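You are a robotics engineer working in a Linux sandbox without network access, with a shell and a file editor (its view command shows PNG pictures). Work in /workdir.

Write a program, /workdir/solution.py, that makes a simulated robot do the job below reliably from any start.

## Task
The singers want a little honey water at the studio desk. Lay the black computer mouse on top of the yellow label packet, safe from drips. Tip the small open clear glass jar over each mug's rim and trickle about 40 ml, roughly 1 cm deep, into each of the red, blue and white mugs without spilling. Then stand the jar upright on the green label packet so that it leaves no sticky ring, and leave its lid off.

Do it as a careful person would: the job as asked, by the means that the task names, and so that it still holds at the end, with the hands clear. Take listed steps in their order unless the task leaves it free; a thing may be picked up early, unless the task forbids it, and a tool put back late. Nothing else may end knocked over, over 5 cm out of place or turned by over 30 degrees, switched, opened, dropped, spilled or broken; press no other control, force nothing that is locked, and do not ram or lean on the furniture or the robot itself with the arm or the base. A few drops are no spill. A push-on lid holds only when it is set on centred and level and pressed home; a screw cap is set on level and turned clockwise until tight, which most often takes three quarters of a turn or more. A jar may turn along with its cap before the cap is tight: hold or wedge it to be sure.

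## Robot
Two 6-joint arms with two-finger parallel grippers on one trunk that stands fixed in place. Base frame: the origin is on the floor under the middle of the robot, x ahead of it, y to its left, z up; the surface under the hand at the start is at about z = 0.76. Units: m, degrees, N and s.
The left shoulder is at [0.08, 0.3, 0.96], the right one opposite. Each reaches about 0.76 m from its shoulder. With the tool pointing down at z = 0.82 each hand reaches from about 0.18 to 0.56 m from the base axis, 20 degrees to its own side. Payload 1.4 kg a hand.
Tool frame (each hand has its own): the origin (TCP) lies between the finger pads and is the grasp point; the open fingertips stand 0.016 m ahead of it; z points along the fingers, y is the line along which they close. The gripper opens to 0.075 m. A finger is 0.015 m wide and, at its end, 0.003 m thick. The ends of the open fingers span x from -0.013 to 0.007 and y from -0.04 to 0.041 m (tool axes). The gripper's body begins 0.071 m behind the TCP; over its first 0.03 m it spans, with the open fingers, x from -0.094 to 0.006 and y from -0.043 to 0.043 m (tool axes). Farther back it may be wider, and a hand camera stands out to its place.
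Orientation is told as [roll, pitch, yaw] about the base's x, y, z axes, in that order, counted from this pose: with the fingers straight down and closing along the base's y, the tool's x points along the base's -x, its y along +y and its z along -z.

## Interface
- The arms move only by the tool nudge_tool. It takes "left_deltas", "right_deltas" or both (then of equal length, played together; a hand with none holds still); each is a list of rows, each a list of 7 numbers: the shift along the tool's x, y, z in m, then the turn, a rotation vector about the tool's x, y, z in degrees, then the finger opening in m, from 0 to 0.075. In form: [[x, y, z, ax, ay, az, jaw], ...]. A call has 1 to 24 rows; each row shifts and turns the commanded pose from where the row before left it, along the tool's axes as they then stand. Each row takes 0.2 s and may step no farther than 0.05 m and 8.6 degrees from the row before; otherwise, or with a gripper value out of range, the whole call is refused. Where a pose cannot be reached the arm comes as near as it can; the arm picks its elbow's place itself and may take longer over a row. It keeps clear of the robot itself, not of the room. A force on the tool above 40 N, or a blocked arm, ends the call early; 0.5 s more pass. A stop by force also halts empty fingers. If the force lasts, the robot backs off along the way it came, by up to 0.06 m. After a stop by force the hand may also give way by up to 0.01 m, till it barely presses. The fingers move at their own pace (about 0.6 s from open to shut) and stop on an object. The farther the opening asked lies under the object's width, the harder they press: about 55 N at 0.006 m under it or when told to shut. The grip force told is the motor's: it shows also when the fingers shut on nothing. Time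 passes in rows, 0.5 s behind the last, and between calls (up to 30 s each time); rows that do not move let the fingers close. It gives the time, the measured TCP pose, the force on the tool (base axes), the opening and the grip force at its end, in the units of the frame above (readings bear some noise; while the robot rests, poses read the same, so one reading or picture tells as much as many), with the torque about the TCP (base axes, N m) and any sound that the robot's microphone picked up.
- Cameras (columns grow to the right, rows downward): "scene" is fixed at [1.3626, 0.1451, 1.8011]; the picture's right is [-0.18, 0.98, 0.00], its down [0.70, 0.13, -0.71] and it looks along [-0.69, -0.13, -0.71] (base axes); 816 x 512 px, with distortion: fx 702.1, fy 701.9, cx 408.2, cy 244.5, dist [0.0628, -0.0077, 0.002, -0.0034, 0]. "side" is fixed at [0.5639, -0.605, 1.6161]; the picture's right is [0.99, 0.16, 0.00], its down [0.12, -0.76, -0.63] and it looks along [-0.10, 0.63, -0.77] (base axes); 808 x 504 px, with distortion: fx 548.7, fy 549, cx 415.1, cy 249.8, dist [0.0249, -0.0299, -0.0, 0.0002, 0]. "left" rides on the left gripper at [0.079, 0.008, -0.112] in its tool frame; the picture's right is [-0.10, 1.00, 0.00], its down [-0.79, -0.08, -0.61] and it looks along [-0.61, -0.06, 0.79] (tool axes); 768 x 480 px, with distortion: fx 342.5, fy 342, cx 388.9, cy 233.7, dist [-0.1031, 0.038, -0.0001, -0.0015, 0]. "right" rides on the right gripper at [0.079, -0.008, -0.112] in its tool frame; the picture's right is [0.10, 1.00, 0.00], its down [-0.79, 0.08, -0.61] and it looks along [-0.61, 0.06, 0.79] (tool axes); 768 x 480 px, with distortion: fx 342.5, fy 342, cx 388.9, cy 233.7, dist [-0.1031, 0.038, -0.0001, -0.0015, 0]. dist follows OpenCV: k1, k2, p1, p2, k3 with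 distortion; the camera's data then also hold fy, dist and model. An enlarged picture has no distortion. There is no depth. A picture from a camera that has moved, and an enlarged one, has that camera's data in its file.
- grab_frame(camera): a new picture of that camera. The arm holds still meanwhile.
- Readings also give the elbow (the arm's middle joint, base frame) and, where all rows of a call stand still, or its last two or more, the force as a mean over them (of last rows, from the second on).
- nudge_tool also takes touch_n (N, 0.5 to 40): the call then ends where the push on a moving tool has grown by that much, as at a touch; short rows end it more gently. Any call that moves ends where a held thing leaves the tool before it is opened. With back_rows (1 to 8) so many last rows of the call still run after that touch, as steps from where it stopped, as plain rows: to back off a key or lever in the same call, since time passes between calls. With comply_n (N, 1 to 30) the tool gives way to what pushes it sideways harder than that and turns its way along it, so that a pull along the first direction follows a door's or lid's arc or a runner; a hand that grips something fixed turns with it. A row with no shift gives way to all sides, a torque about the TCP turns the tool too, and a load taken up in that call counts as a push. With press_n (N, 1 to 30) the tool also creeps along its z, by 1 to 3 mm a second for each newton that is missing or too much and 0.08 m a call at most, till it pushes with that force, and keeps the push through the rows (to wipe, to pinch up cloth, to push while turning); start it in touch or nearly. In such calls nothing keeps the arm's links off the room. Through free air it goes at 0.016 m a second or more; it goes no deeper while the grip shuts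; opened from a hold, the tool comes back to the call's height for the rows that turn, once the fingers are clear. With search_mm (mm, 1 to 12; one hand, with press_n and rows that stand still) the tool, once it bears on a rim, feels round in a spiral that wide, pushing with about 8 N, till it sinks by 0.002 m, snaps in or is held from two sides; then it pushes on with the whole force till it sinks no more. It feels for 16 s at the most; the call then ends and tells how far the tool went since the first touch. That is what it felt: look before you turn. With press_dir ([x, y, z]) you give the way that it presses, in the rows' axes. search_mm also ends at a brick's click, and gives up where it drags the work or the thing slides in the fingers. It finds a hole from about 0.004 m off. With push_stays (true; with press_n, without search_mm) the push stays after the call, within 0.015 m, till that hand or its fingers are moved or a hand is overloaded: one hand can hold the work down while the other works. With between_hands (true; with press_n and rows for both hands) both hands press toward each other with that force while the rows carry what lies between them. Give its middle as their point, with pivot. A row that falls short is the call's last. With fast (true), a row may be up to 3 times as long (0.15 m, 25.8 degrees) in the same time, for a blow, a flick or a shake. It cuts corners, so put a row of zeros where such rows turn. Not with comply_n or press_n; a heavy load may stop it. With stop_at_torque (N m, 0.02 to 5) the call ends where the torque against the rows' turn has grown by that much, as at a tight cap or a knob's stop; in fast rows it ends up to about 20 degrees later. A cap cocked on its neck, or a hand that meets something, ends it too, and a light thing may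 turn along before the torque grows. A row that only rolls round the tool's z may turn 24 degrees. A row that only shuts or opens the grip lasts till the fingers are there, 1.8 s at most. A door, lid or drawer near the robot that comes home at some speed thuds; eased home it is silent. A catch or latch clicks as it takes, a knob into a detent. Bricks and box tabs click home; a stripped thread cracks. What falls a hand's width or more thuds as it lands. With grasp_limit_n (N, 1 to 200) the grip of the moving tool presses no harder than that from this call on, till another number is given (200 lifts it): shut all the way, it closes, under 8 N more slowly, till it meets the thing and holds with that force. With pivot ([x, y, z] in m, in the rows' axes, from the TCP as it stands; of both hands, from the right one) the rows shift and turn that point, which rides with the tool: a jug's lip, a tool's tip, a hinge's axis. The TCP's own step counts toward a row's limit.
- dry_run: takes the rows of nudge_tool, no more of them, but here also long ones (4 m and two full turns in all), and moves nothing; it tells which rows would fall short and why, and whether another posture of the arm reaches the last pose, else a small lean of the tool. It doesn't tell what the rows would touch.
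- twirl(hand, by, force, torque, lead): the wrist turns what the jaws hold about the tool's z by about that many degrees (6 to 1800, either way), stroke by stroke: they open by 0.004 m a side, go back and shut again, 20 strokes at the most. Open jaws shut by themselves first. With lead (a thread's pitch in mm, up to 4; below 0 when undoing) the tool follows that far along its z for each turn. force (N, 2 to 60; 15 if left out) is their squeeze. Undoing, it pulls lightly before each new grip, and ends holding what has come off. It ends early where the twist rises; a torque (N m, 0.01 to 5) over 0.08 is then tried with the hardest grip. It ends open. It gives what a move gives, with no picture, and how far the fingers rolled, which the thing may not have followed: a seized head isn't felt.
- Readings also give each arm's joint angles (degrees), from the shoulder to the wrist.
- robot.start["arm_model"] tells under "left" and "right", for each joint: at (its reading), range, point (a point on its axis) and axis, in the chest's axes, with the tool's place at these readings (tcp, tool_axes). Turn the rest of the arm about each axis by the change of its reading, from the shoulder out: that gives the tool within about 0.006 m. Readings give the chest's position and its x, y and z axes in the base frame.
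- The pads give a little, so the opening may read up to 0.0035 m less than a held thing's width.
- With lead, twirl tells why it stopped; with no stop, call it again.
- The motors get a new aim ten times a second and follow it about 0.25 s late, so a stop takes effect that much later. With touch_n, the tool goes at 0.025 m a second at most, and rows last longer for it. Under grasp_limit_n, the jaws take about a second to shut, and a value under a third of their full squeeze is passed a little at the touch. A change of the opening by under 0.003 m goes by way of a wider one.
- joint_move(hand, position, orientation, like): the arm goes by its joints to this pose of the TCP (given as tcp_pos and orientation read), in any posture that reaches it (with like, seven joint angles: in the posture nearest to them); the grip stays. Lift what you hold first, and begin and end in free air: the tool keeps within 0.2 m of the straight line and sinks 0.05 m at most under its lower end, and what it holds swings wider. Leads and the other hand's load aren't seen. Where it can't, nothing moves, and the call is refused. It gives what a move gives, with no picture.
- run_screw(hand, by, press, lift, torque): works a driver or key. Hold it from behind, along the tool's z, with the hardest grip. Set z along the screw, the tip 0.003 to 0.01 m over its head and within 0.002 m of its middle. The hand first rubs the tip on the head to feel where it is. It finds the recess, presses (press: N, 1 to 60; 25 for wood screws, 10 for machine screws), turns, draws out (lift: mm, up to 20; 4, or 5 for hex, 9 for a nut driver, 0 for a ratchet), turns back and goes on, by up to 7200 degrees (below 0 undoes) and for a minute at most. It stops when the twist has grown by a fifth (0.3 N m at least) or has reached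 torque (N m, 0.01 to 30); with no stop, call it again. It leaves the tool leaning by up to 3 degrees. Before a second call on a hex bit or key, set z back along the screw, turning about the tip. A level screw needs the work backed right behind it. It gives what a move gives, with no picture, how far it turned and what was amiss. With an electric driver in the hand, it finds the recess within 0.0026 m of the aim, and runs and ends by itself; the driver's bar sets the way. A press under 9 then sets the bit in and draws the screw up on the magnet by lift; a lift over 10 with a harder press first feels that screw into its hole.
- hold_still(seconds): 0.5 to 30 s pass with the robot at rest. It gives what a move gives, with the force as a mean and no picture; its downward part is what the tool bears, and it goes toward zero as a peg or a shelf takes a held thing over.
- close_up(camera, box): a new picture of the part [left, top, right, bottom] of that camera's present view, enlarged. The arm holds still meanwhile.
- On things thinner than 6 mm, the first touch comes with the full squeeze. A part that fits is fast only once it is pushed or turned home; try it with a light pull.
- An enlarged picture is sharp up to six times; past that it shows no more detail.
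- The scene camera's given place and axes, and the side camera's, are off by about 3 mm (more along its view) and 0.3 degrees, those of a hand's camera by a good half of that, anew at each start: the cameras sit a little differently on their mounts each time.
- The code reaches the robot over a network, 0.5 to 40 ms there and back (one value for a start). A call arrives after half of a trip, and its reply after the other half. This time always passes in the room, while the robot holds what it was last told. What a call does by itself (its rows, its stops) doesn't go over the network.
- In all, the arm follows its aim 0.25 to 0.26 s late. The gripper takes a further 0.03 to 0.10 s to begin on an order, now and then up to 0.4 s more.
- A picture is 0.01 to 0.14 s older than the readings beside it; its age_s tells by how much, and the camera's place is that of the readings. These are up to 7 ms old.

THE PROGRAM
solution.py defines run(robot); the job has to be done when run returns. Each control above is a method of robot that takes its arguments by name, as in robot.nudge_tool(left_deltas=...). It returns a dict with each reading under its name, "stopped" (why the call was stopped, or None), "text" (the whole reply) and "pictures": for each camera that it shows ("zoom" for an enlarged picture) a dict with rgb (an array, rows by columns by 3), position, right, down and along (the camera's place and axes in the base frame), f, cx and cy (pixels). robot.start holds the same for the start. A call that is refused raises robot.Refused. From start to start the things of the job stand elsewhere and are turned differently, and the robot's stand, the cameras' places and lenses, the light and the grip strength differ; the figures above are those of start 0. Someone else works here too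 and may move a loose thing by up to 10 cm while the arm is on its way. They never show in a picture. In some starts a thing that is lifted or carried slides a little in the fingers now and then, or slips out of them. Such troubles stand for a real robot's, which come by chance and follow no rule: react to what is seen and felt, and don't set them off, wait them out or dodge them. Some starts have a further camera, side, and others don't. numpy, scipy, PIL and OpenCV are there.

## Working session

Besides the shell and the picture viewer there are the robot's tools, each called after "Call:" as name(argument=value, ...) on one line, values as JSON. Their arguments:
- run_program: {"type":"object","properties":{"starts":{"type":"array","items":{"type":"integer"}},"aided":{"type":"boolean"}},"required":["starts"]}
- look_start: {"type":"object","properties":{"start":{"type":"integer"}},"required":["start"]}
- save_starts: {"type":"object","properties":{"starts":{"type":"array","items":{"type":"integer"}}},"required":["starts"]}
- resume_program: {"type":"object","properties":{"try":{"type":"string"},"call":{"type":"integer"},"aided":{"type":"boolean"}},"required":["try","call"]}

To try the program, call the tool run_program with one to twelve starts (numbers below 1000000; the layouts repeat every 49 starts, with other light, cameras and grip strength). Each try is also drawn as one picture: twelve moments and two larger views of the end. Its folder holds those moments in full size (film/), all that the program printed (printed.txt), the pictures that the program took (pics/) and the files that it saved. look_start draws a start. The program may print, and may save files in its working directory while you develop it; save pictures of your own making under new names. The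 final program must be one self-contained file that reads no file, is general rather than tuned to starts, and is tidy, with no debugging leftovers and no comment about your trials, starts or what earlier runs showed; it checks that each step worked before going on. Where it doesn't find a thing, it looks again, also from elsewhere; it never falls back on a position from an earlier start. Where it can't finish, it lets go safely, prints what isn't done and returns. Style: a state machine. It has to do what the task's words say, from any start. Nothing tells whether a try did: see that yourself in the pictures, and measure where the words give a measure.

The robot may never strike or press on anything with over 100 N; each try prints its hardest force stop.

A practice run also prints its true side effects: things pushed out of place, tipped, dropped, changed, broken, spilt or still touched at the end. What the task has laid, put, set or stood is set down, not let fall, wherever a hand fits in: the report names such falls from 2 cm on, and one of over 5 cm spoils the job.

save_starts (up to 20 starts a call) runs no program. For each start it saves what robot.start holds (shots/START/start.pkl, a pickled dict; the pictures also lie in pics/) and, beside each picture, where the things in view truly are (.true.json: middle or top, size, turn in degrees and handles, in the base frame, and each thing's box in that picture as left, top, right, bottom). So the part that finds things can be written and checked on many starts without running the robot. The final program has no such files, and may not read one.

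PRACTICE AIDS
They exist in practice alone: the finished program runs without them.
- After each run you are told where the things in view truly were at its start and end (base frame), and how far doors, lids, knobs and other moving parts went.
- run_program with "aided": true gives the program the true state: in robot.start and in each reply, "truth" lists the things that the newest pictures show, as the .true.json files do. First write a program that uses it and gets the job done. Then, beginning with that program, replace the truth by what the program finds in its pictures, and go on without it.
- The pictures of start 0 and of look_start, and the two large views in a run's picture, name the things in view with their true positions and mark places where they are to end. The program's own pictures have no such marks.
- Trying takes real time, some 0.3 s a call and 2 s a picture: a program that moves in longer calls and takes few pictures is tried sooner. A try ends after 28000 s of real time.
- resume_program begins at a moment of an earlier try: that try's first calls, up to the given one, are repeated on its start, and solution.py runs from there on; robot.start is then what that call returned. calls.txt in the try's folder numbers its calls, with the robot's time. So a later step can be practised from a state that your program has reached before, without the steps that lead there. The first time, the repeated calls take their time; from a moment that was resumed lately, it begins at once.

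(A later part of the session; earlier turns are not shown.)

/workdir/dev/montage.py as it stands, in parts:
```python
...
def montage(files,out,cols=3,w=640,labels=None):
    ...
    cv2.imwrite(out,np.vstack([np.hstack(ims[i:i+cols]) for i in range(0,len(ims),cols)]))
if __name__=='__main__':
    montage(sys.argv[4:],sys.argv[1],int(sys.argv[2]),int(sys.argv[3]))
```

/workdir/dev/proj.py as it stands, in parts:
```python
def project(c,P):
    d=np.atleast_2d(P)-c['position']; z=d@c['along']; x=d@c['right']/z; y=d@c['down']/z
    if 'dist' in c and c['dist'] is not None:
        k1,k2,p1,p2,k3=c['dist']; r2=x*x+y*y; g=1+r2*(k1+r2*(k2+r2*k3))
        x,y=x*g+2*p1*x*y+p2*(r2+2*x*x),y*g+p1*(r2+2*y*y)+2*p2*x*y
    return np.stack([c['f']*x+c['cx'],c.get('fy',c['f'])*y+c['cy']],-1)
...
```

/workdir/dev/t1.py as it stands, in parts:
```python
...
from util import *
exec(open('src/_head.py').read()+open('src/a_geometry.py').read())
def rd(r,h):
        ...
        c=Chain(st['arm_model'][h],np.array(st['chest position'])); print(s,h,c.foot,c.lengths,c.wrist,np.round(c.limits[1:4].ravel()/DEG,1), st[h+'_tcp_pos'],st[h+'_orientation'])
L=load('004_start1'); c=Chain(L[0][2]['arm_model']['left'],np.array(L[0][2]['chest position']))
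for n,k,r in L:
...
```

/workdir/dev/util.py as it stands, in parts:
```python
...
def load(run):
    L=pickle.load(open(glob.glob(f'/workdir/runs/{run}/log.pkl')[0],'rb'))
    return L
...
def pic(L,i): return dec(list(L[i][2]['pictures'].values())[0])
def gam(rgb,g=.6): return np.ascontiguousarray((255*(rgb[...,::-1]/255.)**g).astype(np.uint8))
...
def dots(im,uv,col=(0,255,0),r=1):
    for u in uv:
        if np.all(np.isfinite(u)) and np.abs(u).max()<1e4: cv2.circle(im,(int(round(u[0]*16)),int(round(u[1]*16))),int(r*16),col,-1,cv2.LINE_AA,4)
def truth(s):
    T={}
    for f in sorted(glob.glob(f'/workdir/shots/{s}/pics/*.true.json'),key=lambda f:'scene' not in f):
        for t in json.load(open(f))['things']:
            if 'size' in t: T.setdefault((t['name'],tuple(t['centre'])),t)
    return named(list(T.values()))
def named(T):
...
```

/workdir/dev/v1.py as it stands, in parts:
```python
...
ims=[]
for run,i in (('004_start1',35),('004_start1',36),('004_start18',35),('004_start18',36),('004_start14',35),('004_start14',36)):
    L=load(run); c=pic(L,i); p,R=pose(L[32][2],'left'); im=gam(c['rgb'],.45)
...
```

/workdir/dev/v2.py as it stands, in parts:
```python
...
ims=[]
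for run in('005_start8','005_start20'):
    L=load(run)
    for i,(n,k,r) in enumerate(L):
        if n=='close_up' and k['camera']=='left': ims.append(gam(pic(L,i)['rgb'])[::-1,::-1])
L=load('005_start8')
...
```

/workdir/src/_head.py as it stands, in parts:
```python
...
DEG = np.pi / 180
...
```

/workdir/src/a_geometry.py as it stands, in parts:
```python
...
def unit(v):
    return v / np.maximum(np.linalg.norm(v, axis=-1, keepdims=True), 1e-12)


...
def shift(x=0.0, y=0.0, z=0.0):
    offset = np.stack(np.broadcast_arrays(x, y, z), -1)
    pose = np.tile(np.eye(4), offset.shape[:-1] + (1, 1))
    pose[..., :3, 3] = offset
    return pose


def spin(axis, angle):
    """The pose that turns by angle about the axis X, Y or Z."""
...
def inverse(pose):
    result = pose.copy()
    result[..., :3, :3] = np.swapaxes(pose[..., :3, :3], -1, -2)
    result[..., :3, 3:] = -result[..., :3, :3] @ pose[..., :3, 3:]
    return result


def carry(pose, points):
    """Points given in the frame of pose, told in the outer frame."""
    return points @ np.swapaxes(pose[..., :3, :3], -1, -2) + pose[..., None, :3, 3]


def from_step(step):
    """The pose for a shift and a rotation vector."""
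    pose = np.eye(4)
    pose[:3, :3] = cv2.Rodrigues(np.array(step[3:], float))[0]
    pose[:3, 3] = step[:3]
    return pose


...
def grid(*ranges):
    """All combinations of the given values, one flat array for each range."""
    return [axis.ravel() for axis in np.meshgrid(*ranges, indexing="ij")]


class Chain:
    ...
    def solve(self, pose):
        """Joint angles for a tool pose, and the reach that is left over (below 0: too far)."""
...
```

View /workdir/out/m1.png

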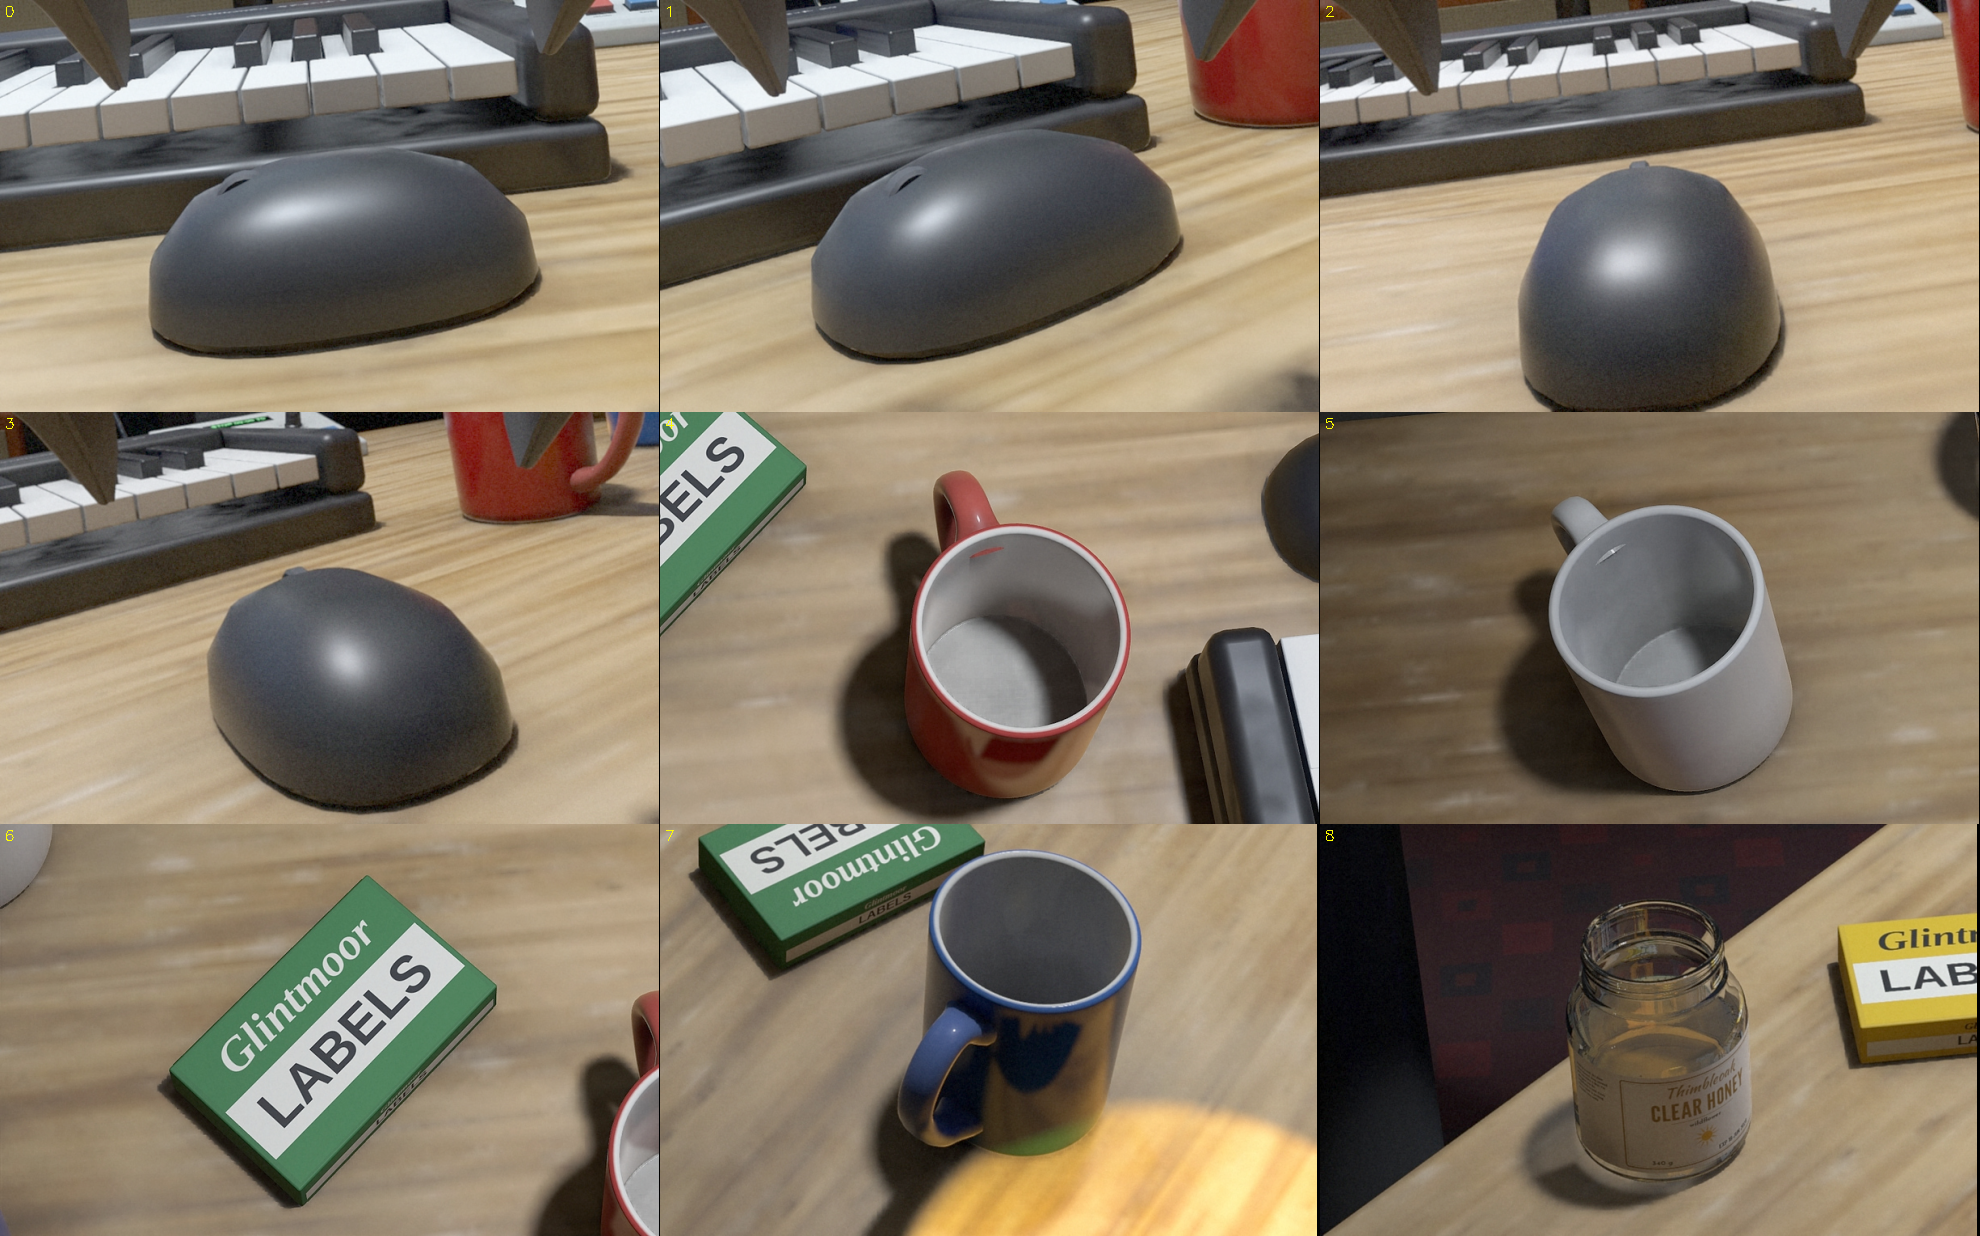

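```bash
cd /workdir; cat > src/c_view.py <<'E'
# ----------------------------------------------------------------------------------------------
# Pictures
# ----------------------------------------------------------------------------------------------

def camera_pose(picture):
    pose = shift(*picture["position"])
    axes = np.stack([picture["right"], picture["down"], picture["along"]], 1)
    pose[:3, :3] = Rotation.from_matrix(axes).as_matrix()
    return pose


def sample(image, pixels):
    """Interpolated values of an image at pixels given as rows by columns by (u, v)."""
    pixels = np.ascontiguousarray(pixels, np.float32)
    return cv2.remap(image, pixels, None, cv2.INTER_LINEAR, borderMode=cv2.BORDER_REPLICATE)


def ramp(value, low, high):
    return np.clip((value - low) / (high - low), 0, 1)


class View:
    """One picture with its lens. Points are given in the camera's frame."""

    def __init__(self, camera, picture):
        self.camera = camera
        self.rgb = np.asarray(picture["rgb"], np.float32)
        self.size = np.array(self.rgb.shape[1::-1])
        self.focal = np.array([picture["f"], picture.get("fy", picture["f"])])
        self.centre = np.array([picture["cx"], picture["cy"]])
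        self.distortion = picture.get("dist", np.zeros(5))
        self.blurred = {}

    def project(self, points):
        k1, k2, p1, p2, k3 = self.distortion
        depth = np.maximum(points[..., 2], 1e-3)
        x, y = np.clip(points[..., 0] / depth, -9, 9), np.clip(points[..., 1] / depth, -9, 9)
        r2 = np.minimum(x * x + y * y, 2.5)
        gain = 1 + r2 * (k1 + r2 * (k2 + r2 * k3))
        u = x * gain + 2 * p1 * x * y + p2 * (r2 + 2 * x * x)
        v = y * gain + 2 * p2 * x * y + p1 * (r2 + 2 * y * y)
        return np.stack([u, v], -1) * self.focal + self.centre

    def covers(self, pixels, margin=3):
        return np.all((pixels > margin) & (pixels < self.size - 1 - margin), axis=-1)

    def trace(self, points, tangents):
        """Pixels of outline points, and the outline's normals there."""
        pixels = self.project(points)
        along = unit(self.project(points + 1e-4 * tangents) - pixels)
        return pixels, along[..., ::-1] * [1, -1]

    def tones(self, blur):
        """The blurred picture on a logarithmic scale, where contrast doesn't depend on the light."""
        if blur not in self.blurred:
            self.blurred[blur] = np.log(cv2.GaussianBlur(self.rgb, (0, 0), blur) + 12)
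        return self.blurred[blur]

    def edges(self, pixels, normals, reach):
        """Offsets and strengths (0 to 1) of the edges within reach along each normal."""
        blur = 0.7 if reach < 10 else 1.4
        offsets = np.arange(-reach - 2 * blur, reach + 2.1 * blur, blur)
        line = pixels[:, None] + offsets[:, None] * normals[:, None]
        along = blur * (normals[:, ::-1] * [-1, 1])[:, None]
        strips = [sample(self.tones(blur), line + k * along) for k in (-1.5, 0, 1.5)]
        strip = np.mean(strips, axis=0)
        slope = np.linalg.norm(strip[:, 2:] - strip[:, :-2], axis=2)
        askew = np.linalg.norm(strips[2] - strips[0], axis=2)[:, 2:-2] / 1.5
        before, here, after = slope[:, :-2], slope[:, 1:-1], slope[:, 2:]
        peak = (here > before) & (here >= after) & (here > 0.04) & (askew < 0.5 * here)
        vertex = np.clip(0.5 * (after - before) / np.maximum(2 * here - before - after, 1e-6), -1, 1)
        return offsets[2:-2] + blur * vertex, peak * here ** 2 / (here ** 2 + 0.2 ** 2)


E
cat > dev/shape.py <<'E'
import sys; sys.path.insert(0,'dev')
from util import *; from montage import montage
exec(''.join(open(f'src/{n}.py').read() for n in('_head','a_geometry','c_view')))
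np.set_printoptions(precision=2,suppress=True,linewidth=170)
def ring(r,z,n=60,a0=0,a1=2*np.pi):
    a=a0+(a1-a0)*(np.arange(n)+.5)/n
    return np.stack([r*np.cos(a),r*np.sin(a),z+0*a],1),np.stack([-np.sin(a),np.cos(a),0*a],1)
def line(a,b,n=16):
    a,b=np.array(a,float),np.array(b,float); t=(np.arange(n)[:,None]+.5)/n
    return a+(b-a)*t,np.tile(unit(b-a),(n,1))
def cat(*p): return np.vstack([x[0] for x in p]),np.vstack([x[1] for x in p])
def flank(eye,r0,z0,r1,z1,n=16):
    d=np.hypot(*eye[:2]); az=np.arctan2(eye[1],eye[0]); a=np.arccos(np.clip((r0+(r1-r0)*(eye[2]-z0)/(z1-z0))/d,-1,1))
    return cat(*[line([r0*np.cos(b),r0*np.sin(b),z0],[r1*np.cos(b),r1*np.sin(b),z1],n) for b in(az-a,az+a)])
def fit(view,C,T0,model,s0,sig,reach=(.012,.005,.002,.001,.001),free=(.02,.02,1e-5,1e-5,1e-5,.05)):
    x=np.zeros(6+len(s0)); S=np.r_[free,sig]
    def f(x):
        T=inverse(C)@T0@from_step(x[:6]); P,Tn=model(inverse(T)[:3,3],s0+x[6:]); return view.trace(carry(T,P),Tn@T[:3,:3].T)
    sc=view.focal[0]/np.linalg.norm((C-T0)[:3,3])
    for it,R in enumerate(reach):
        uv,n=f(x); J=np.stack([((f(x+np.eye(len(x))[i]*1e-5)[0]-uv)*n).sum(1)/1e-5 for i in range(len(x))],1)
        D,St=view.edges(uv,n,max(4,R*sc*1.5)); St=St*view.covers(uv)[:,None]; dx=0*x
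        Si=S.copy()
        if it==0: Si[6:]*=.01
        for sg in np.geomspace(R*sc*.6,R*sc*.25,8):
            sg=max(sg,.7); w=St*np.exp(-.5*((D-(J@dx)[:,None])/sg)**2); sw=w.sum(1); t=(w*D).sum(1)/(sw+1e-9); W=sw/(sw+.3)/sg**2
            dx=np.linalg.solve(J.T@(J*W[:,None])+np.diag(Si**-2.),J.T@(W*t)-x/Si**2)
        x=x+dx
    return x[:6],s0+x[6:],f(x)[0],np.mean(sw>.1)
def zooms(runs,name):
    for run in runs:
        L=load(run); tr=named(L[0][2]['truth'])
        for i,(n,k,r) in enumerate(L):
            if n!='close_up': continue
            p=pic(L,i); v=View(k['camera'],p); C=camera_pose(p)
            for nm in name:
                t=tr[nm]; c=carry(inverse(C),np.array([t['centre']])); u=v.project(c)[0]
                if np.all(abs(u/v.size-.5)<.1) and v.focal[0]/c[0,2]>2200: yield nm,p,v,C,shift(*t['xy'],.76)@spin(Z,t['yaw']*DEG)
RUNS=['005_start8','005_start20','004_start1','004_start14','004_start18']
def mug(eye,s):
    az=np.arctan2(eye[1],eye[0])
    return cat(flank(eye,s[0],.01,s[0],.088,24),ring(s[1],.095,30,az-1.3,az+1.3),ring(s[2],.094,30,az+1.6,az+4.7),ring(s[3],.094,30,az-1.2,az+1.2),ring(s[0],s[4],30,az-1.3,az+1.3))
def packet(eye,s):
    c=lambda x0,x1,y0,y1:[line(a,b) for a,b in zip(*(lambda q:(q,np.roll(q,1,0)))(np.array([[x0,y0,.02],[x1,y0,.02],[x1,y1,.02],[x0,y1,.02]])))]
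    return cat(*c(-s[0],s[0],-s[1],s[1]),*c(-s[2],s[2],s[3],s[4]))
if __name__=='__main__':
    ims=[]
    for names,model,s0 in((['red','blue'],mug,[.039,.0365,.0388,.0342,.002]),(['green','yellow'],packet,[.055,.035,.05,-.0245,.003])):
        for nm,p,v,C,T in zooms(RUNS[:3],names):
            x,s,uv,q=fit(v,C,T,model,np.array(s0),[.002]*len(s0)); print(nm,v.camera,x[:2]*1000,round(x[5]/DEG,1),s*1000,round(q,2))
            im=gam(p['rgb']); dots(im,uv,r=1.5); ims.append(im)
    montage(ims[:3]+ims[-3:],'out/m1.png',3,660)
E
python3 dev/shape.py
```

```text
red scene [ 0.41 -0.9 ] 0.0 [38.34 38.47 38.42 38.27  5.02] 0.92
blue scene [ 1.01 -1.59] 0.0 [38.43 38.49 38.4  38.23  5.37] 0.86
red side [-1.08  3.23] 0.0 [37.65 36.89 37.16 35.24  2.78] 0.77
blue side [0.18 0.45] 0.0 [38.69 36.99 39.6  35.87  3.03] 0.82
red scene [1.52 0.71] 0.0 [39.04 38.78 38.87 36.7   4.17] 0.89
blue scene [1.55 0.64] 0.0 [39.05 38.37 39.63 36.29  4.03] 0.86
red side [-2.35  0.28] -0.0 [38.66 38.62 38.47 36.23  3.44] 0.92
blue side [-0.09  2.23] 0.0 [38.67 38.54 38.52 37.95  3.96] 0.8
red scene [ 7.16 -1.68] 0.0 [38.94 38.3  39.73 37.99  5.47] 0.82
blue scene [ 1.09 -6.65] 0.0 [39.22 38.55 38.37 38.01  3.81] 0.81
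red side [ 3.79 -0.87] 0.0 [38.94 38.91 38.86 38.37  4.05] 0.89
blue side [ 1.31 -0.57] 0.0 [38.84 38.28 39.7  38.01  6.96] 0.86
yellow scene [2.45 0.72] 0.2 [ 53.8   34.91  53.8  -20.37   6.63] 0.92
green scene [-0.02 -1.67] -0.4 [ 54.68  34.81  54.67 -20.06   6.85] 1.0
yellow side [ 3.86 -2.85] 0.0 [ 54.37  34.81  54.27 -19.38   8.  ] 0.9
green side [-1.74  1.04] -0.5 [ 53.2   34.72  51.83 -20.75   6.29] 0.59
yellow scene [0.52 0.37] 0.1 [ 54.31  35.13  54.31 -20.6    6.55] 0.91
green scene [-0.51  0.13] 0.2 [ 55.09  35.09  53.6  -20.38   6.67] 0.95
yellow side [ 1.18 -5.38] -0.3 [ 53.43  34.73  53.43 -19.38   7.85] 0.92
green side [-0.63  6.59] -0.1 [ 54.48  37.38  54.49 -23.56   3.46] 0.98
```

View /workdir/out/m1.png

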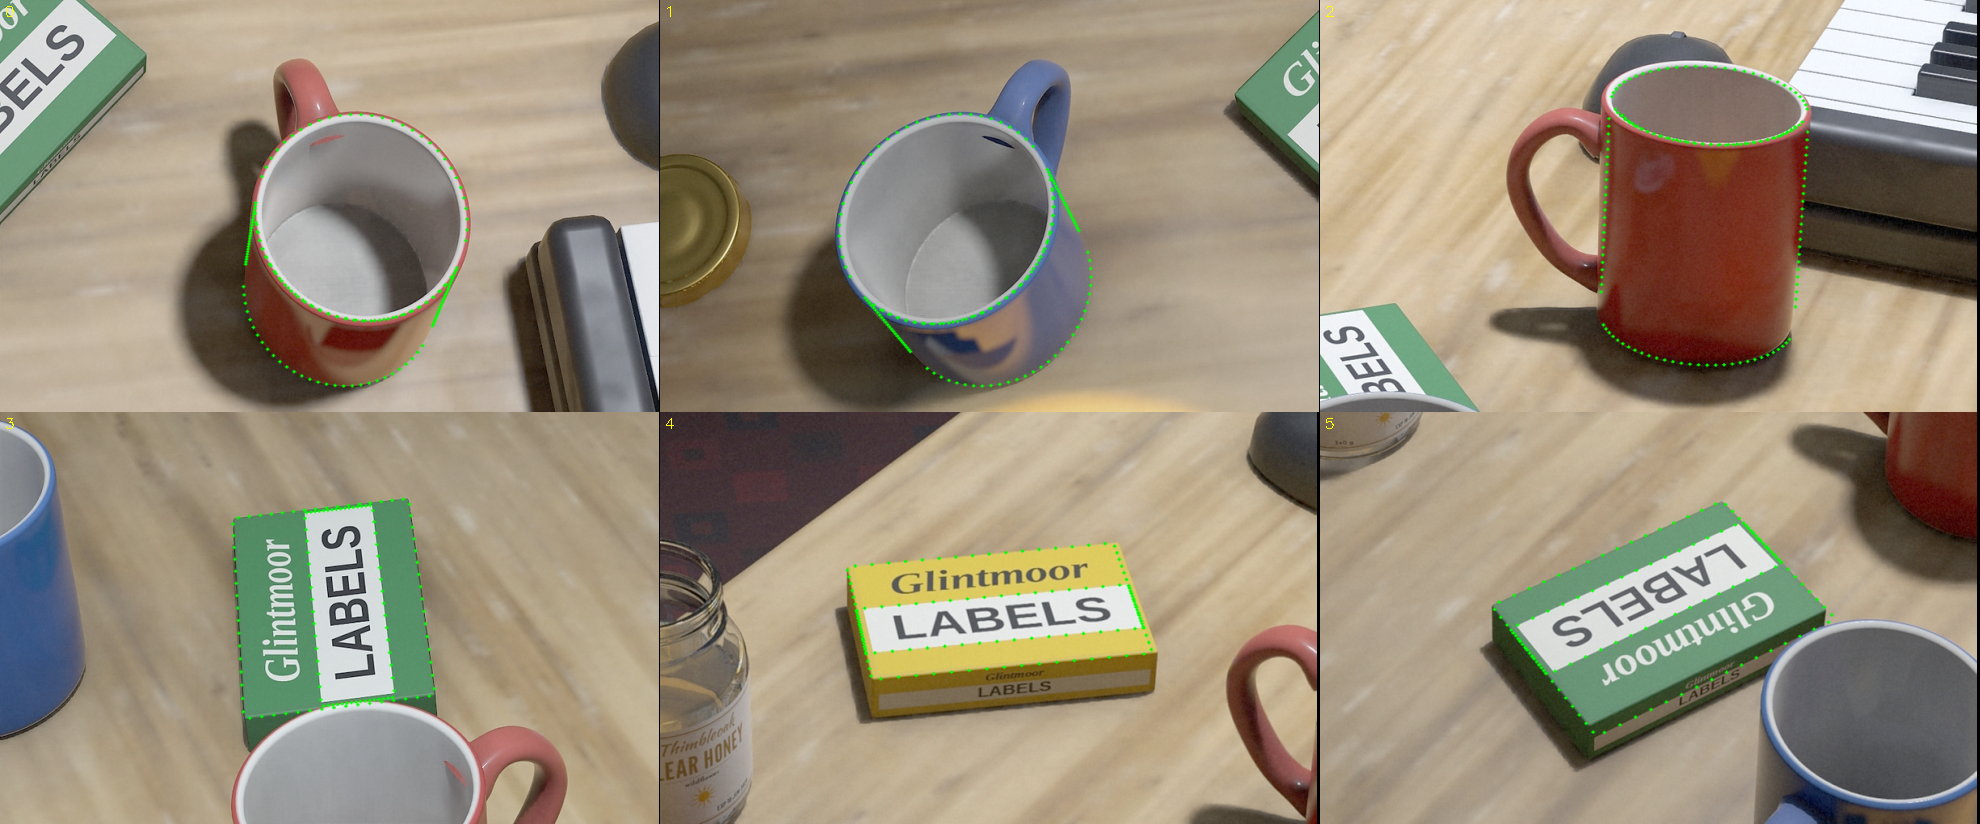

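```bash
cd /workdir; cat > dev/shape2.py <<'E'
from shape import *
def rect(v,M,fn,xr,yr,k=6,g=.6):
    xs=np.arange(xr[0],xr[1],1/k); ys=np.arange(yr[1],yr[0],-1/k); A,B=np.meshgrid(xs/1000,ys/1000)
    P=fn(A,B); im=gam(sample(v.rgb,v.project(P@M[:3,:3].T+M[:3,3])),g)
    for x in range(-100,101,10):
        for y in range(-100,111,10):
            u,w=int((x-xr[0])*k),int((yr[1]-y)*k); cv2.drawMarker(im,(u,w),(0,255,0) if x and y else (0,0,255),0,7,1)
    return im
def mug2(eye,s):
    az=np.arctan2(eye[1],eye[0])
    return cat(flank(eye,.039,.01,.039,.088,24),ring(s[0],.0948,60,az-2,az+2),ring(.039,s[1],30,az-1.3,az+1.3))
def jar(eye,s):
    az=np.arctan2(eye[1],eye[0])
    return cat(flank(eye,.035,.01,.035,.06,30),flank(eye,s[0],.083,s[0],.094,6),ring(s[1],.096,40),ring(.034,s[2],30,az-1.2,az+1.2))
if __name__=='__main__':
  ims=[]
  for nm,p,v,C,T in list(zooms(RUNS[:2],['red','blue'])):
    x,s,uv,q=fit(v,C,T,mug2,np.array([.0375,.003]),[.001]*2,free=(.02,.02,.005,1e-5,1e-5,1e-5)); print(nm,x[:3]*1000,s*1000,q)
    M=inverse(C)@T@from_step(x)
    ims.append((rect(v,M,lambda a,b:np.stack([a,b,0*a+.0948],-1),(-55,55),(-55,55)),rect(v,M,lambda a,b:np.stack([a,0*a,b],-1),(-25,85),(-5,105))))
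  row1=[ims[0][0],ims[5][0],ims[2][1]]
  row2=[]
  for run,i in(('004_start14',27),('004_start18',27),('004_start14',34)):
    L=load(run); p=pic(L,i); v=View('left',p); C=camera_pose(p); t=named(L[0][2]['truth'])['jar']; T=shift(*t['xy'],.76)
    best=None
    for dx in np.arange(-.02,.021,.004):
      for dy in np.arange(-.02,.021,.004):
        C2=C@shift(dx,dy,0); r=fit(v,C2,T,jar,np.array([.027,.026,.003]),[.001]*3,reach=(.005,.003,.002,.001),free=(.02,.02,.02,.04,.04,1e-5))
        if best is None or r[3]>best[3]: best=(*r,C2)
    x,s,uv,q,C=best; print(x*1000,s*1000,q)
    M=inverse(C)@T@from_step(x); e=inverse(M)[:3,3]; M=M@spin(Z,np.arctan2(e[1],e[0])); d=np.hypot(*e[:2]); print('eye',d,e[2])
    row2.append(rect(v,M,lambda a,b:np.stack([a*a/d,a*np.sqrt(1-a*a/d/d),b],-1),(-55,55),(-5,105)))
  cv2.imwrite('out/m1.png',np.vstack([np.hstack(row1),np.hstack(row2)]))
E
python3 dev/shape2.py
```

```text
red [  3.55  -3.05 -11.97] [38.73  5.24] 0.8985507246376812
blue [  3.25   2.01 -10.84] [38.91  4.48] 0.8260869565217391
red [ 0.28 -0.49 -0.76] [38.43  2.33] 0.8478260869565217
blue [ 2.81 -1.95 -1.99] [38.28  2.73] 0.8405797101449275
red [1.33 0.31 0.33] [38.55  4.37] 0.8768115942028986
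blue [0.91 0.65 0.81] [38.39  3.81] 0.855072463768116
red [-0.81 -4.71 -4.63] [38.42  3.27] 0.8840579710144928
blue [-3.21  0.57 -4.1 ] [38.68  3.46] 0.7608695652173914
[ 2.49 -2.28 -4.79 29.55 10.1  -0.  ] [25.26 25.52  4.88] 0.8591549295774648
eye 0.23155847728628468 0.11017612797129174
[ -3.49  -0.62  -1.17 -35.05  94.89  -0.  ] [26.76 26.55  5.13] 0.8450704225352113
eye 0.2299879467217709 0.10808411252554748
[ 3.05  0.41  3.1  17.02  5.45  0.  ] [27.43 25.57  4.7 ] 0.8169014084507042
eye 0.22987438213792802 0.07292868533268719
```

View /workdir/out/m1.png

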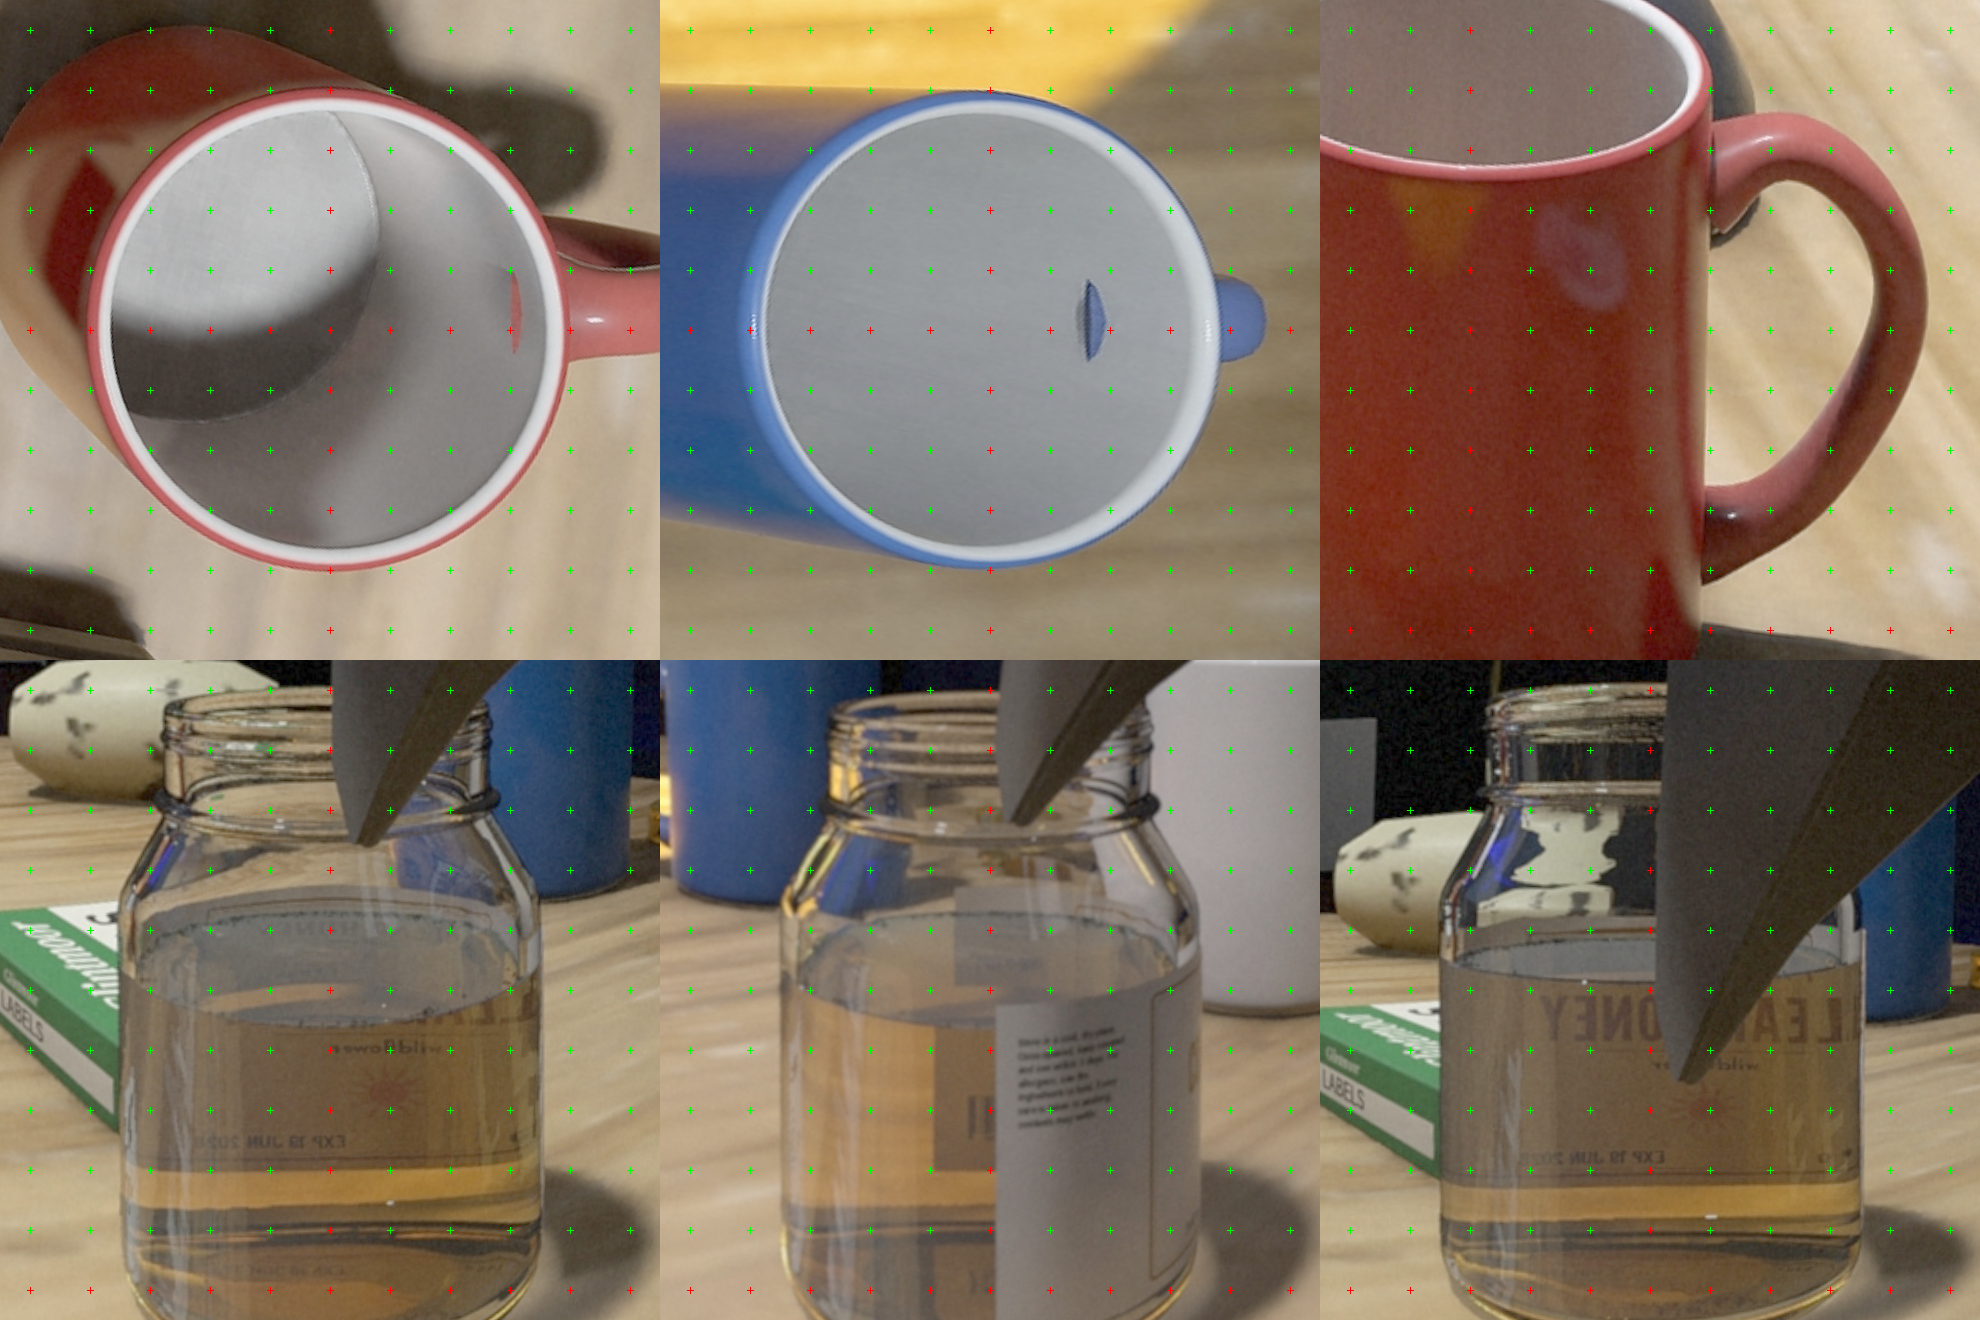

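```bash
cd /workdir; cat > dev/shape3.py <<'E'
from shape import *
def silhouette(V,eye,n=72):
    w=unit(V.mean(0)*0+[0,0,.012]-eye); u=unit(np.cross(w,[.1,.2,1])); B=np.stack([u,np.cross(w,u)],1)
    f=(V-eye)@B/((V-eye)@w)[:,None]
    h=cv2.convexHull((f*1e3).astype(np.float32),returnPoints=False).ravel(); a=np.arctan2(f[h,1],f[h,0]); o=np.argsort(a); h,a=h[o],a[o]
    t=np.linspace(-np.pi,np.pi,n,endpoint=False); i=np.searchsorted(a,t)%len(a); k=((t-a[i-1])%(2*np.pi))/((a[i]-a[i-1])%(2*np.pi))
    return V[h[i-1]]+k[:,None]*(V[h[i]]-V[h[i-1]]),unit(V[h[i]]-V[h[i-1]])
def mouse(eye,s):
    t=np.linspace(0,2*np.pi,48,endpoint=False); e=2/(s[0]*50)
    c,d=np.sign(np.cos(t))*abs(np.cos(t))**e,np.sign(np.sin(t))*abs(np.sin(t))**e
    R=[(s[1],s[2],.001,0),(s[3],s[4],.015,0),(s[5],s[6],.027,s[9]),(s[7],s[8],.033,2*s[9])]
    return silhouette(np.vstack([np.stack([a*c*(1+s[10]*20*d),b*d+o,z+0*t],1) for a,b,z,o in R]),eye)
s0=np.array([.046,.033,.0485,.032,.047,.023,.035,.009,.015,0,0])
Z_=list(zooms(RUNS,['mouse']))
for rnd in range(5):
    ims=[];S=[]
    for nm,p,v,C,T in Z_:
        hand=v.camera=='left'
        best=None
        for dx,dy in zip(*grid(*[np.arange(-.016,.017,.008) if hand else [0.]]*2)):
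            r=fit(v,C@shift(dx,dy),T,mouse,s0,[.0005]*len(s0),free=(.02,.02,.02,.03,.03,.03) if hand else (.01,.01,.002,1e-5,1e-5,.01))
            if best is None or r[3]>best[3]: best=r
        x,s,uv,q=best
        if q>.8: S.append(s)
        if rnd==4: print(v.camera,x[:3]*1000,s*1000,round(q,2))
        im=gam(p['rgb']); dots(im,uv,r=1.5); ims.append(im)
    s0=np.mean(S,0); print(s0*1000)
montage(ims[:8],'out/m1.png',4,480)
# finger pictures averaged
for h in('left','right'):
    pass
E
python3 dev/shape3.py; python3 - <<'E'
import sys; sys.path.insert(0,'/workdir/dev')
from util import *
L=load('005_start8'); ims=[]
for h in('left','right'):
    I=[pic(L,i)['rgb'] for i,(n,k,r) in enumerate(L) if n=='grab_frame' and k['camera']==h]
    m=np.exp(np.mean(np.log(np.array(I)+5.),0))
    im=cv2.resize(gam(m[160:480,140:660].clip(0,255),.5),None,fx=1.9,fy=1.9,interpolation=cv2.INTER_CUBIC); ims.append(im)
cv2.imwrite('/workdir/out/m2.png',np.hstack(ims))
for s in (0,1,2,3,8):
    st=pickle.load(open(f'/workdir/shots/{s}/start.pkl','rb')); print({c:(p['f'],p['rgb'].shape[:2]) for c,p in st['pictures'].items()})
E
```

```text
[46.24 32.82 48.5  31.77 46.98 23.06 34.94  9.11 15.4   0.17 -0.06]
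[46.46 32.62 48.51 31.59 47.   23.1  34.95  9.27 15.74  0.25 -0.11]
[46.61 32.51 48.5  31.46 46.9  23.08 34.98  9.5  16.05  0.32 -0.2 ]
[46.74 32.42 48.45 31.32 46.82 23.09 35.03  9.73 16.34  0.37 -0.28]
scene [1.75 3.33 2.03] [47.36 33.14 49.11 32.45 47.21 23.09 35.03  9.73 16.34  0.37 -0.36] 0.71
side [0.1  0.4  0.41] [46.7  32.66 48.46 31.05 46.85 24.04 34.81  9.73 16.34  0.14  0.03] 0.43
left [-22.5   -9.21  16.1 ] [46.91 32.38 48.35 31.32 46.51 22.99 35.4   9.73 16.67  0.13 -0.3 ] 0.94
left [-29.6   -4.51   3.73] [47.19 32.45 48.4  31.27 47.03 23.19 34.75  9.58 16.87  0.54 -0.06] 0.96
scene [-1.58  4.85  2.49] [47.54 33.79 48.22 32.75 47.26 23.09 35.03  9.73 16.34  0.37 -0.06] 0.64
side [ 3.89 10.55  2.48] [47.28 34.17 48.16 31.25 47.4  23.69 35.41  9.73 16.34  0.46 -0.22] 0.78
left [  7.98 -15.27   0.23] [46.79 32.23 48.35 30.8  46.93 23.37 34.85 10.21 16.58  0.75 -0.58] 0.86
left [  4.82 -19.98  11.73] [47.01 32.37 48.45 31.31 46.59 22.78 35.49 10.41 16.15  0.2  -0.53] 0.92
scene [ 2.97 11.96  1.51] [47.68 33.93 47.94 32.4  47.17 23.09 35.03  9.73 16.34  0.37  0.1 ] 0.62
side [1.32 5.87 1.67] [47.22 33.35 48.35 33.15 46.57 23.09 35.03  9.73 16.34  0.37 -0.2 ] 0.69
scene [-1.69  0.38  1.94] [47.25 33.42 48.31 31.41 47.05 24.19 35.2   9.73 16.34  0.16 -0.3 ] 0.67
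side [-0.54  5.23  2.18] [47.81 34.04 48.34 32.58 47.04 23.09 35.03  9.73 16.34  0.37 -0.24] 0.71
scene [ -2.52 -12.55   2.97] [47.82 33.45 48.92 32.68 46.98 23.14 35.37  9.73 16.34  0.73 -0.62] 0.74
side [ -8.89 -19.29   4.78] [47.42 33.24 49.55 32.25 46.94 23.93 35.68  9.73 16.34  1.05 -0.07] 0.75
[46.98 32.36 48.39 31.18 46.77 23.08 35.12  9.98 16.57  0.41 -0.36]
{'scene': (702.1, (512, 816)), 'right': (342.5, (480, 768)), 'left': (342.5, (480, 768)), 'side': (548.7, (504, 808))}
{'scene': (666.4, (512, 816)), 'right': (342.5, (480, 768)), 'left': (342.5, (480, 768)), 'side': (525.0, (504, 808))}
{'scene': (634.5, (512, 816)), 'right': (342.5, (480, 768)), 'left': (342.5, (480, 768)), 'side': (690.5, (504, 808))}
{'scene': (513.4, (512, 816)), 'right': (342.5, (480, 768)), 'left': (342.5, (480, 768)), 'side': (690.5, (504, 808))}
{'scene': (617.8, (512, 816)), 'right': (342.5, (480, 768)), 'left': (342.5, (480, 768)), 'side': (690.5, (504, 808))}
```

View /workdir/out/m2.png

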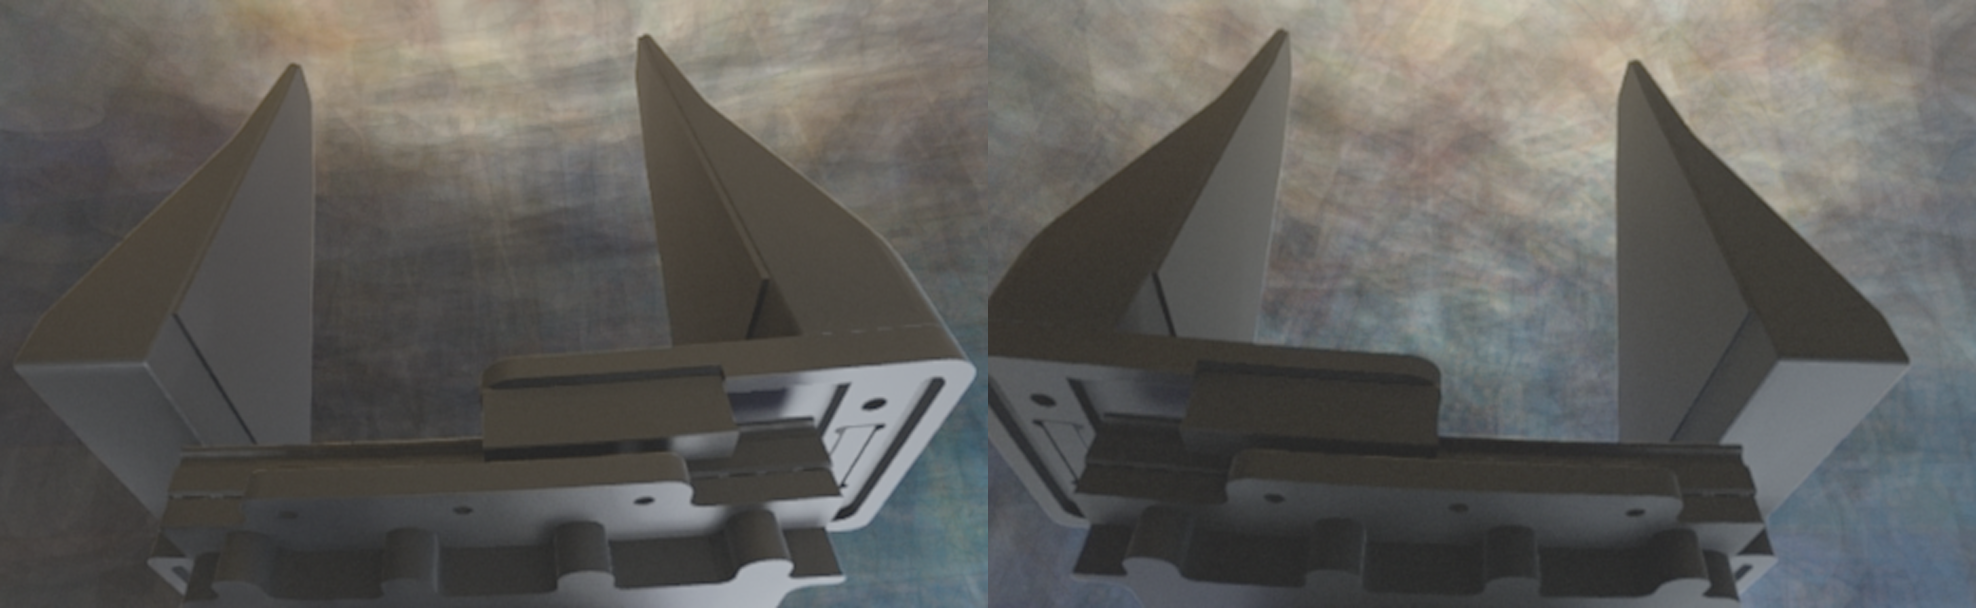

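```bash
cd /workdir; cat > dev/shape4.py <<'E'
from shape import *
import os
def rd(r,h):
    T=shift(*r[h+'_tcp_pos']); T[:3,:3]=Rotation.from_euler('xyz',r[h+'_orientation'],degrees=True).as_matrix()@np.diag([-1.,1,-1]); return T
st=pickle.load(open('shots/8/start.pkl','rb'))
D={('left',-1):([(302,70),(312,103),(314,200),(311,330)],[(290,66),(243,128),(215,157),(45,310)]),('left',1):([(638,42),(636,76),(648,180),(668,310)],[(650,37),(705,100),(735,122),(880,232)]),
('right',-1):([(1289,35),(1291,68),(1280,170),(1259,305)],[(1277,32),(1221,96),(1192,118),(1042,232)]),('right',1):([(1628,65),(1618,98),(1616,200),(1618,330)],[(1640,62),(1688,125),(1716,154),(1885,312)])}
I=[];O=[]
for (h,s),(a,b) in D.items():
    p=st['pictures'][h]; M=inverse(rd(st,h))@camera_pose(p); K=np.array([[p['f'],0,p['cx']],[0,p['fy'],p['cy']],[0,0,1]])
    for pts,ax,val,out in((a,1,s*.0375,I),(b,0,.006,O)):
        u=(np.array(pts,float)-[988*(h=='right'),0])/1.9+[139.8,159.8]; n=cv2.undistortPoints(u[:,None],K,p['dist'])[:,0]
        r=np.c_[n,np.ones(len(n))]@M[:3,:3].T; P=M[:3,3]+r*((val-M[ax,3])/r[:,ax])[:,None]; P[:,1]=abs(P[:,1])-.0375; out.append(P)
I=np.mean(I,0);O=np.mean(O,0); print(I*1000,O*1000)
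def fing(eye,s):
    a=I.copy(); a[:,0]=s[:4]; b=O.copy(); b[:,1]=s[4:]
    return cat(*[line(*((q[i:i+2]+[0,.0375,0])*[1,sg,1]),8) for q in(a,b) for i in range(3) for sg in(-1,1)])
s0=np.r_[I[:,0],O[:,1]]
for rnd in range(3):
  R={'left':[],'right':[]}
  for s in os.listdir('shots'):
    st=pickle.load(open(f'shots/{s}/start.pkl','rb'))
    for h in R:
        p=st['pictures'][h]; x,sv,uv,q=fit(View(h,p),camera_pose(p),rd(st,h),fing,s0,[.0003]*8,reach=(.006,.003,.001,.001),free=(.002,.002,.002,.003,.003,.003))
        if q>.85: R[h].append(np.r_[x,sv])
  for h in R: print(h,len(R[h]),np.mean(R[h],0)*1000,np.std(R[h],0)[:6]*1000)
  s0=np.mean(R['left']+R['right'],0)[6:]
# lamp head and other room things
def ray(s,cam,u,scale=1):
    p=pickle.load(open(f'shots/{s}/start.pkl','rb'))['pictures'][cam]; K=np.array([[p['f'],0,p['cx']],[0,p['fy'],p['cy']],[0,0,1]])
    n=cv2.undistortPoints(np.array([[u]],float)*scale,K,p['dist'])[0,0]; C=camera_pose(p); o=C[:3,3]-np.r_[truth(s)['lid']['xy']-[.65,-.35],0]
    return o,unit(C[:3,:3]@np.r_[n,1])
rs=[ray(9,'scene',(319,281),816/640),ray(21,'scene',(386,214),816/480),ray(34,'scene',(370,253),816/480),ray(18,'scene',(263,392),816/640)]
A=sum(np.eye(3)-np.outer(d,d) for o,d in rs); print('lamp',np.linalg.solve(A,sum((np.eye(3)-np.outer(d,d))@o for o,d in rs)))
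E
python3 dev/shape4.py
```

```text
[[  6.87   0.    12.35]
 [ -1.97  -0.    12.42]
 [-17.66   0.    -4.78]
 [-32.53  -0.   -29.26]] [[  6.     3.48  15.61]
 [  6.     8.2   -9.1 ]
 [  6.    11.34 -17.35]
 [  6.    25.71 -50.17]]
left 39 [ -1.81  -0.16   1.91  -2.49   2.07   2.32   6.87  -2.02 -17.59 -32.51   3.7    8.17  11.26  25.4 ] [1.41 1.31 1.74 1.47 0.48 1.25]
right 36 [ -1.6   -0.33   2.2    1.13   1.8   -0.61   6.87  -2.04 -17.61 -32.52   3.79   8.24  11.24  25.47] [1.73 1.46 1.46 1.66 0.58 1.33]
left 39 [ -1.8   -0.16   1.95  -2.36   1.12   2.36   6.87  -2.08 -17.53 -32.51   3.81   8.12  11.21  25.25] [1.41 1.31 1.74 1.47 0.47 1.26]
right 38 [ -1.53  -0.33   2.17   1.09   0.88  -0.57   6.87  -2.1  -17.55 -32.52   3.88   8.2   11.2   25.3 ] [1.71 1.42 1.47 1.6  0.6  1.33]
left 39 [ -1.77  -0.16   1.98  -2.31   0.7    2.34   6.87  -2.14 -17.49 -32.51   3.83   8.07  11.16  25.15] [1.41 1.31 1.74 1.49 0.46 1.27]
right 37 [ -1.52  -0.34   2.23   1.08   0.48  -0.54   6.87  -2.15 -17.51 -32.52   3.91   8.16  11.15  25.2 ] [1.73 1.44 1.48 1.61 0.59 1.34]
lamp [ 0.93 -0.37  1.13]
```

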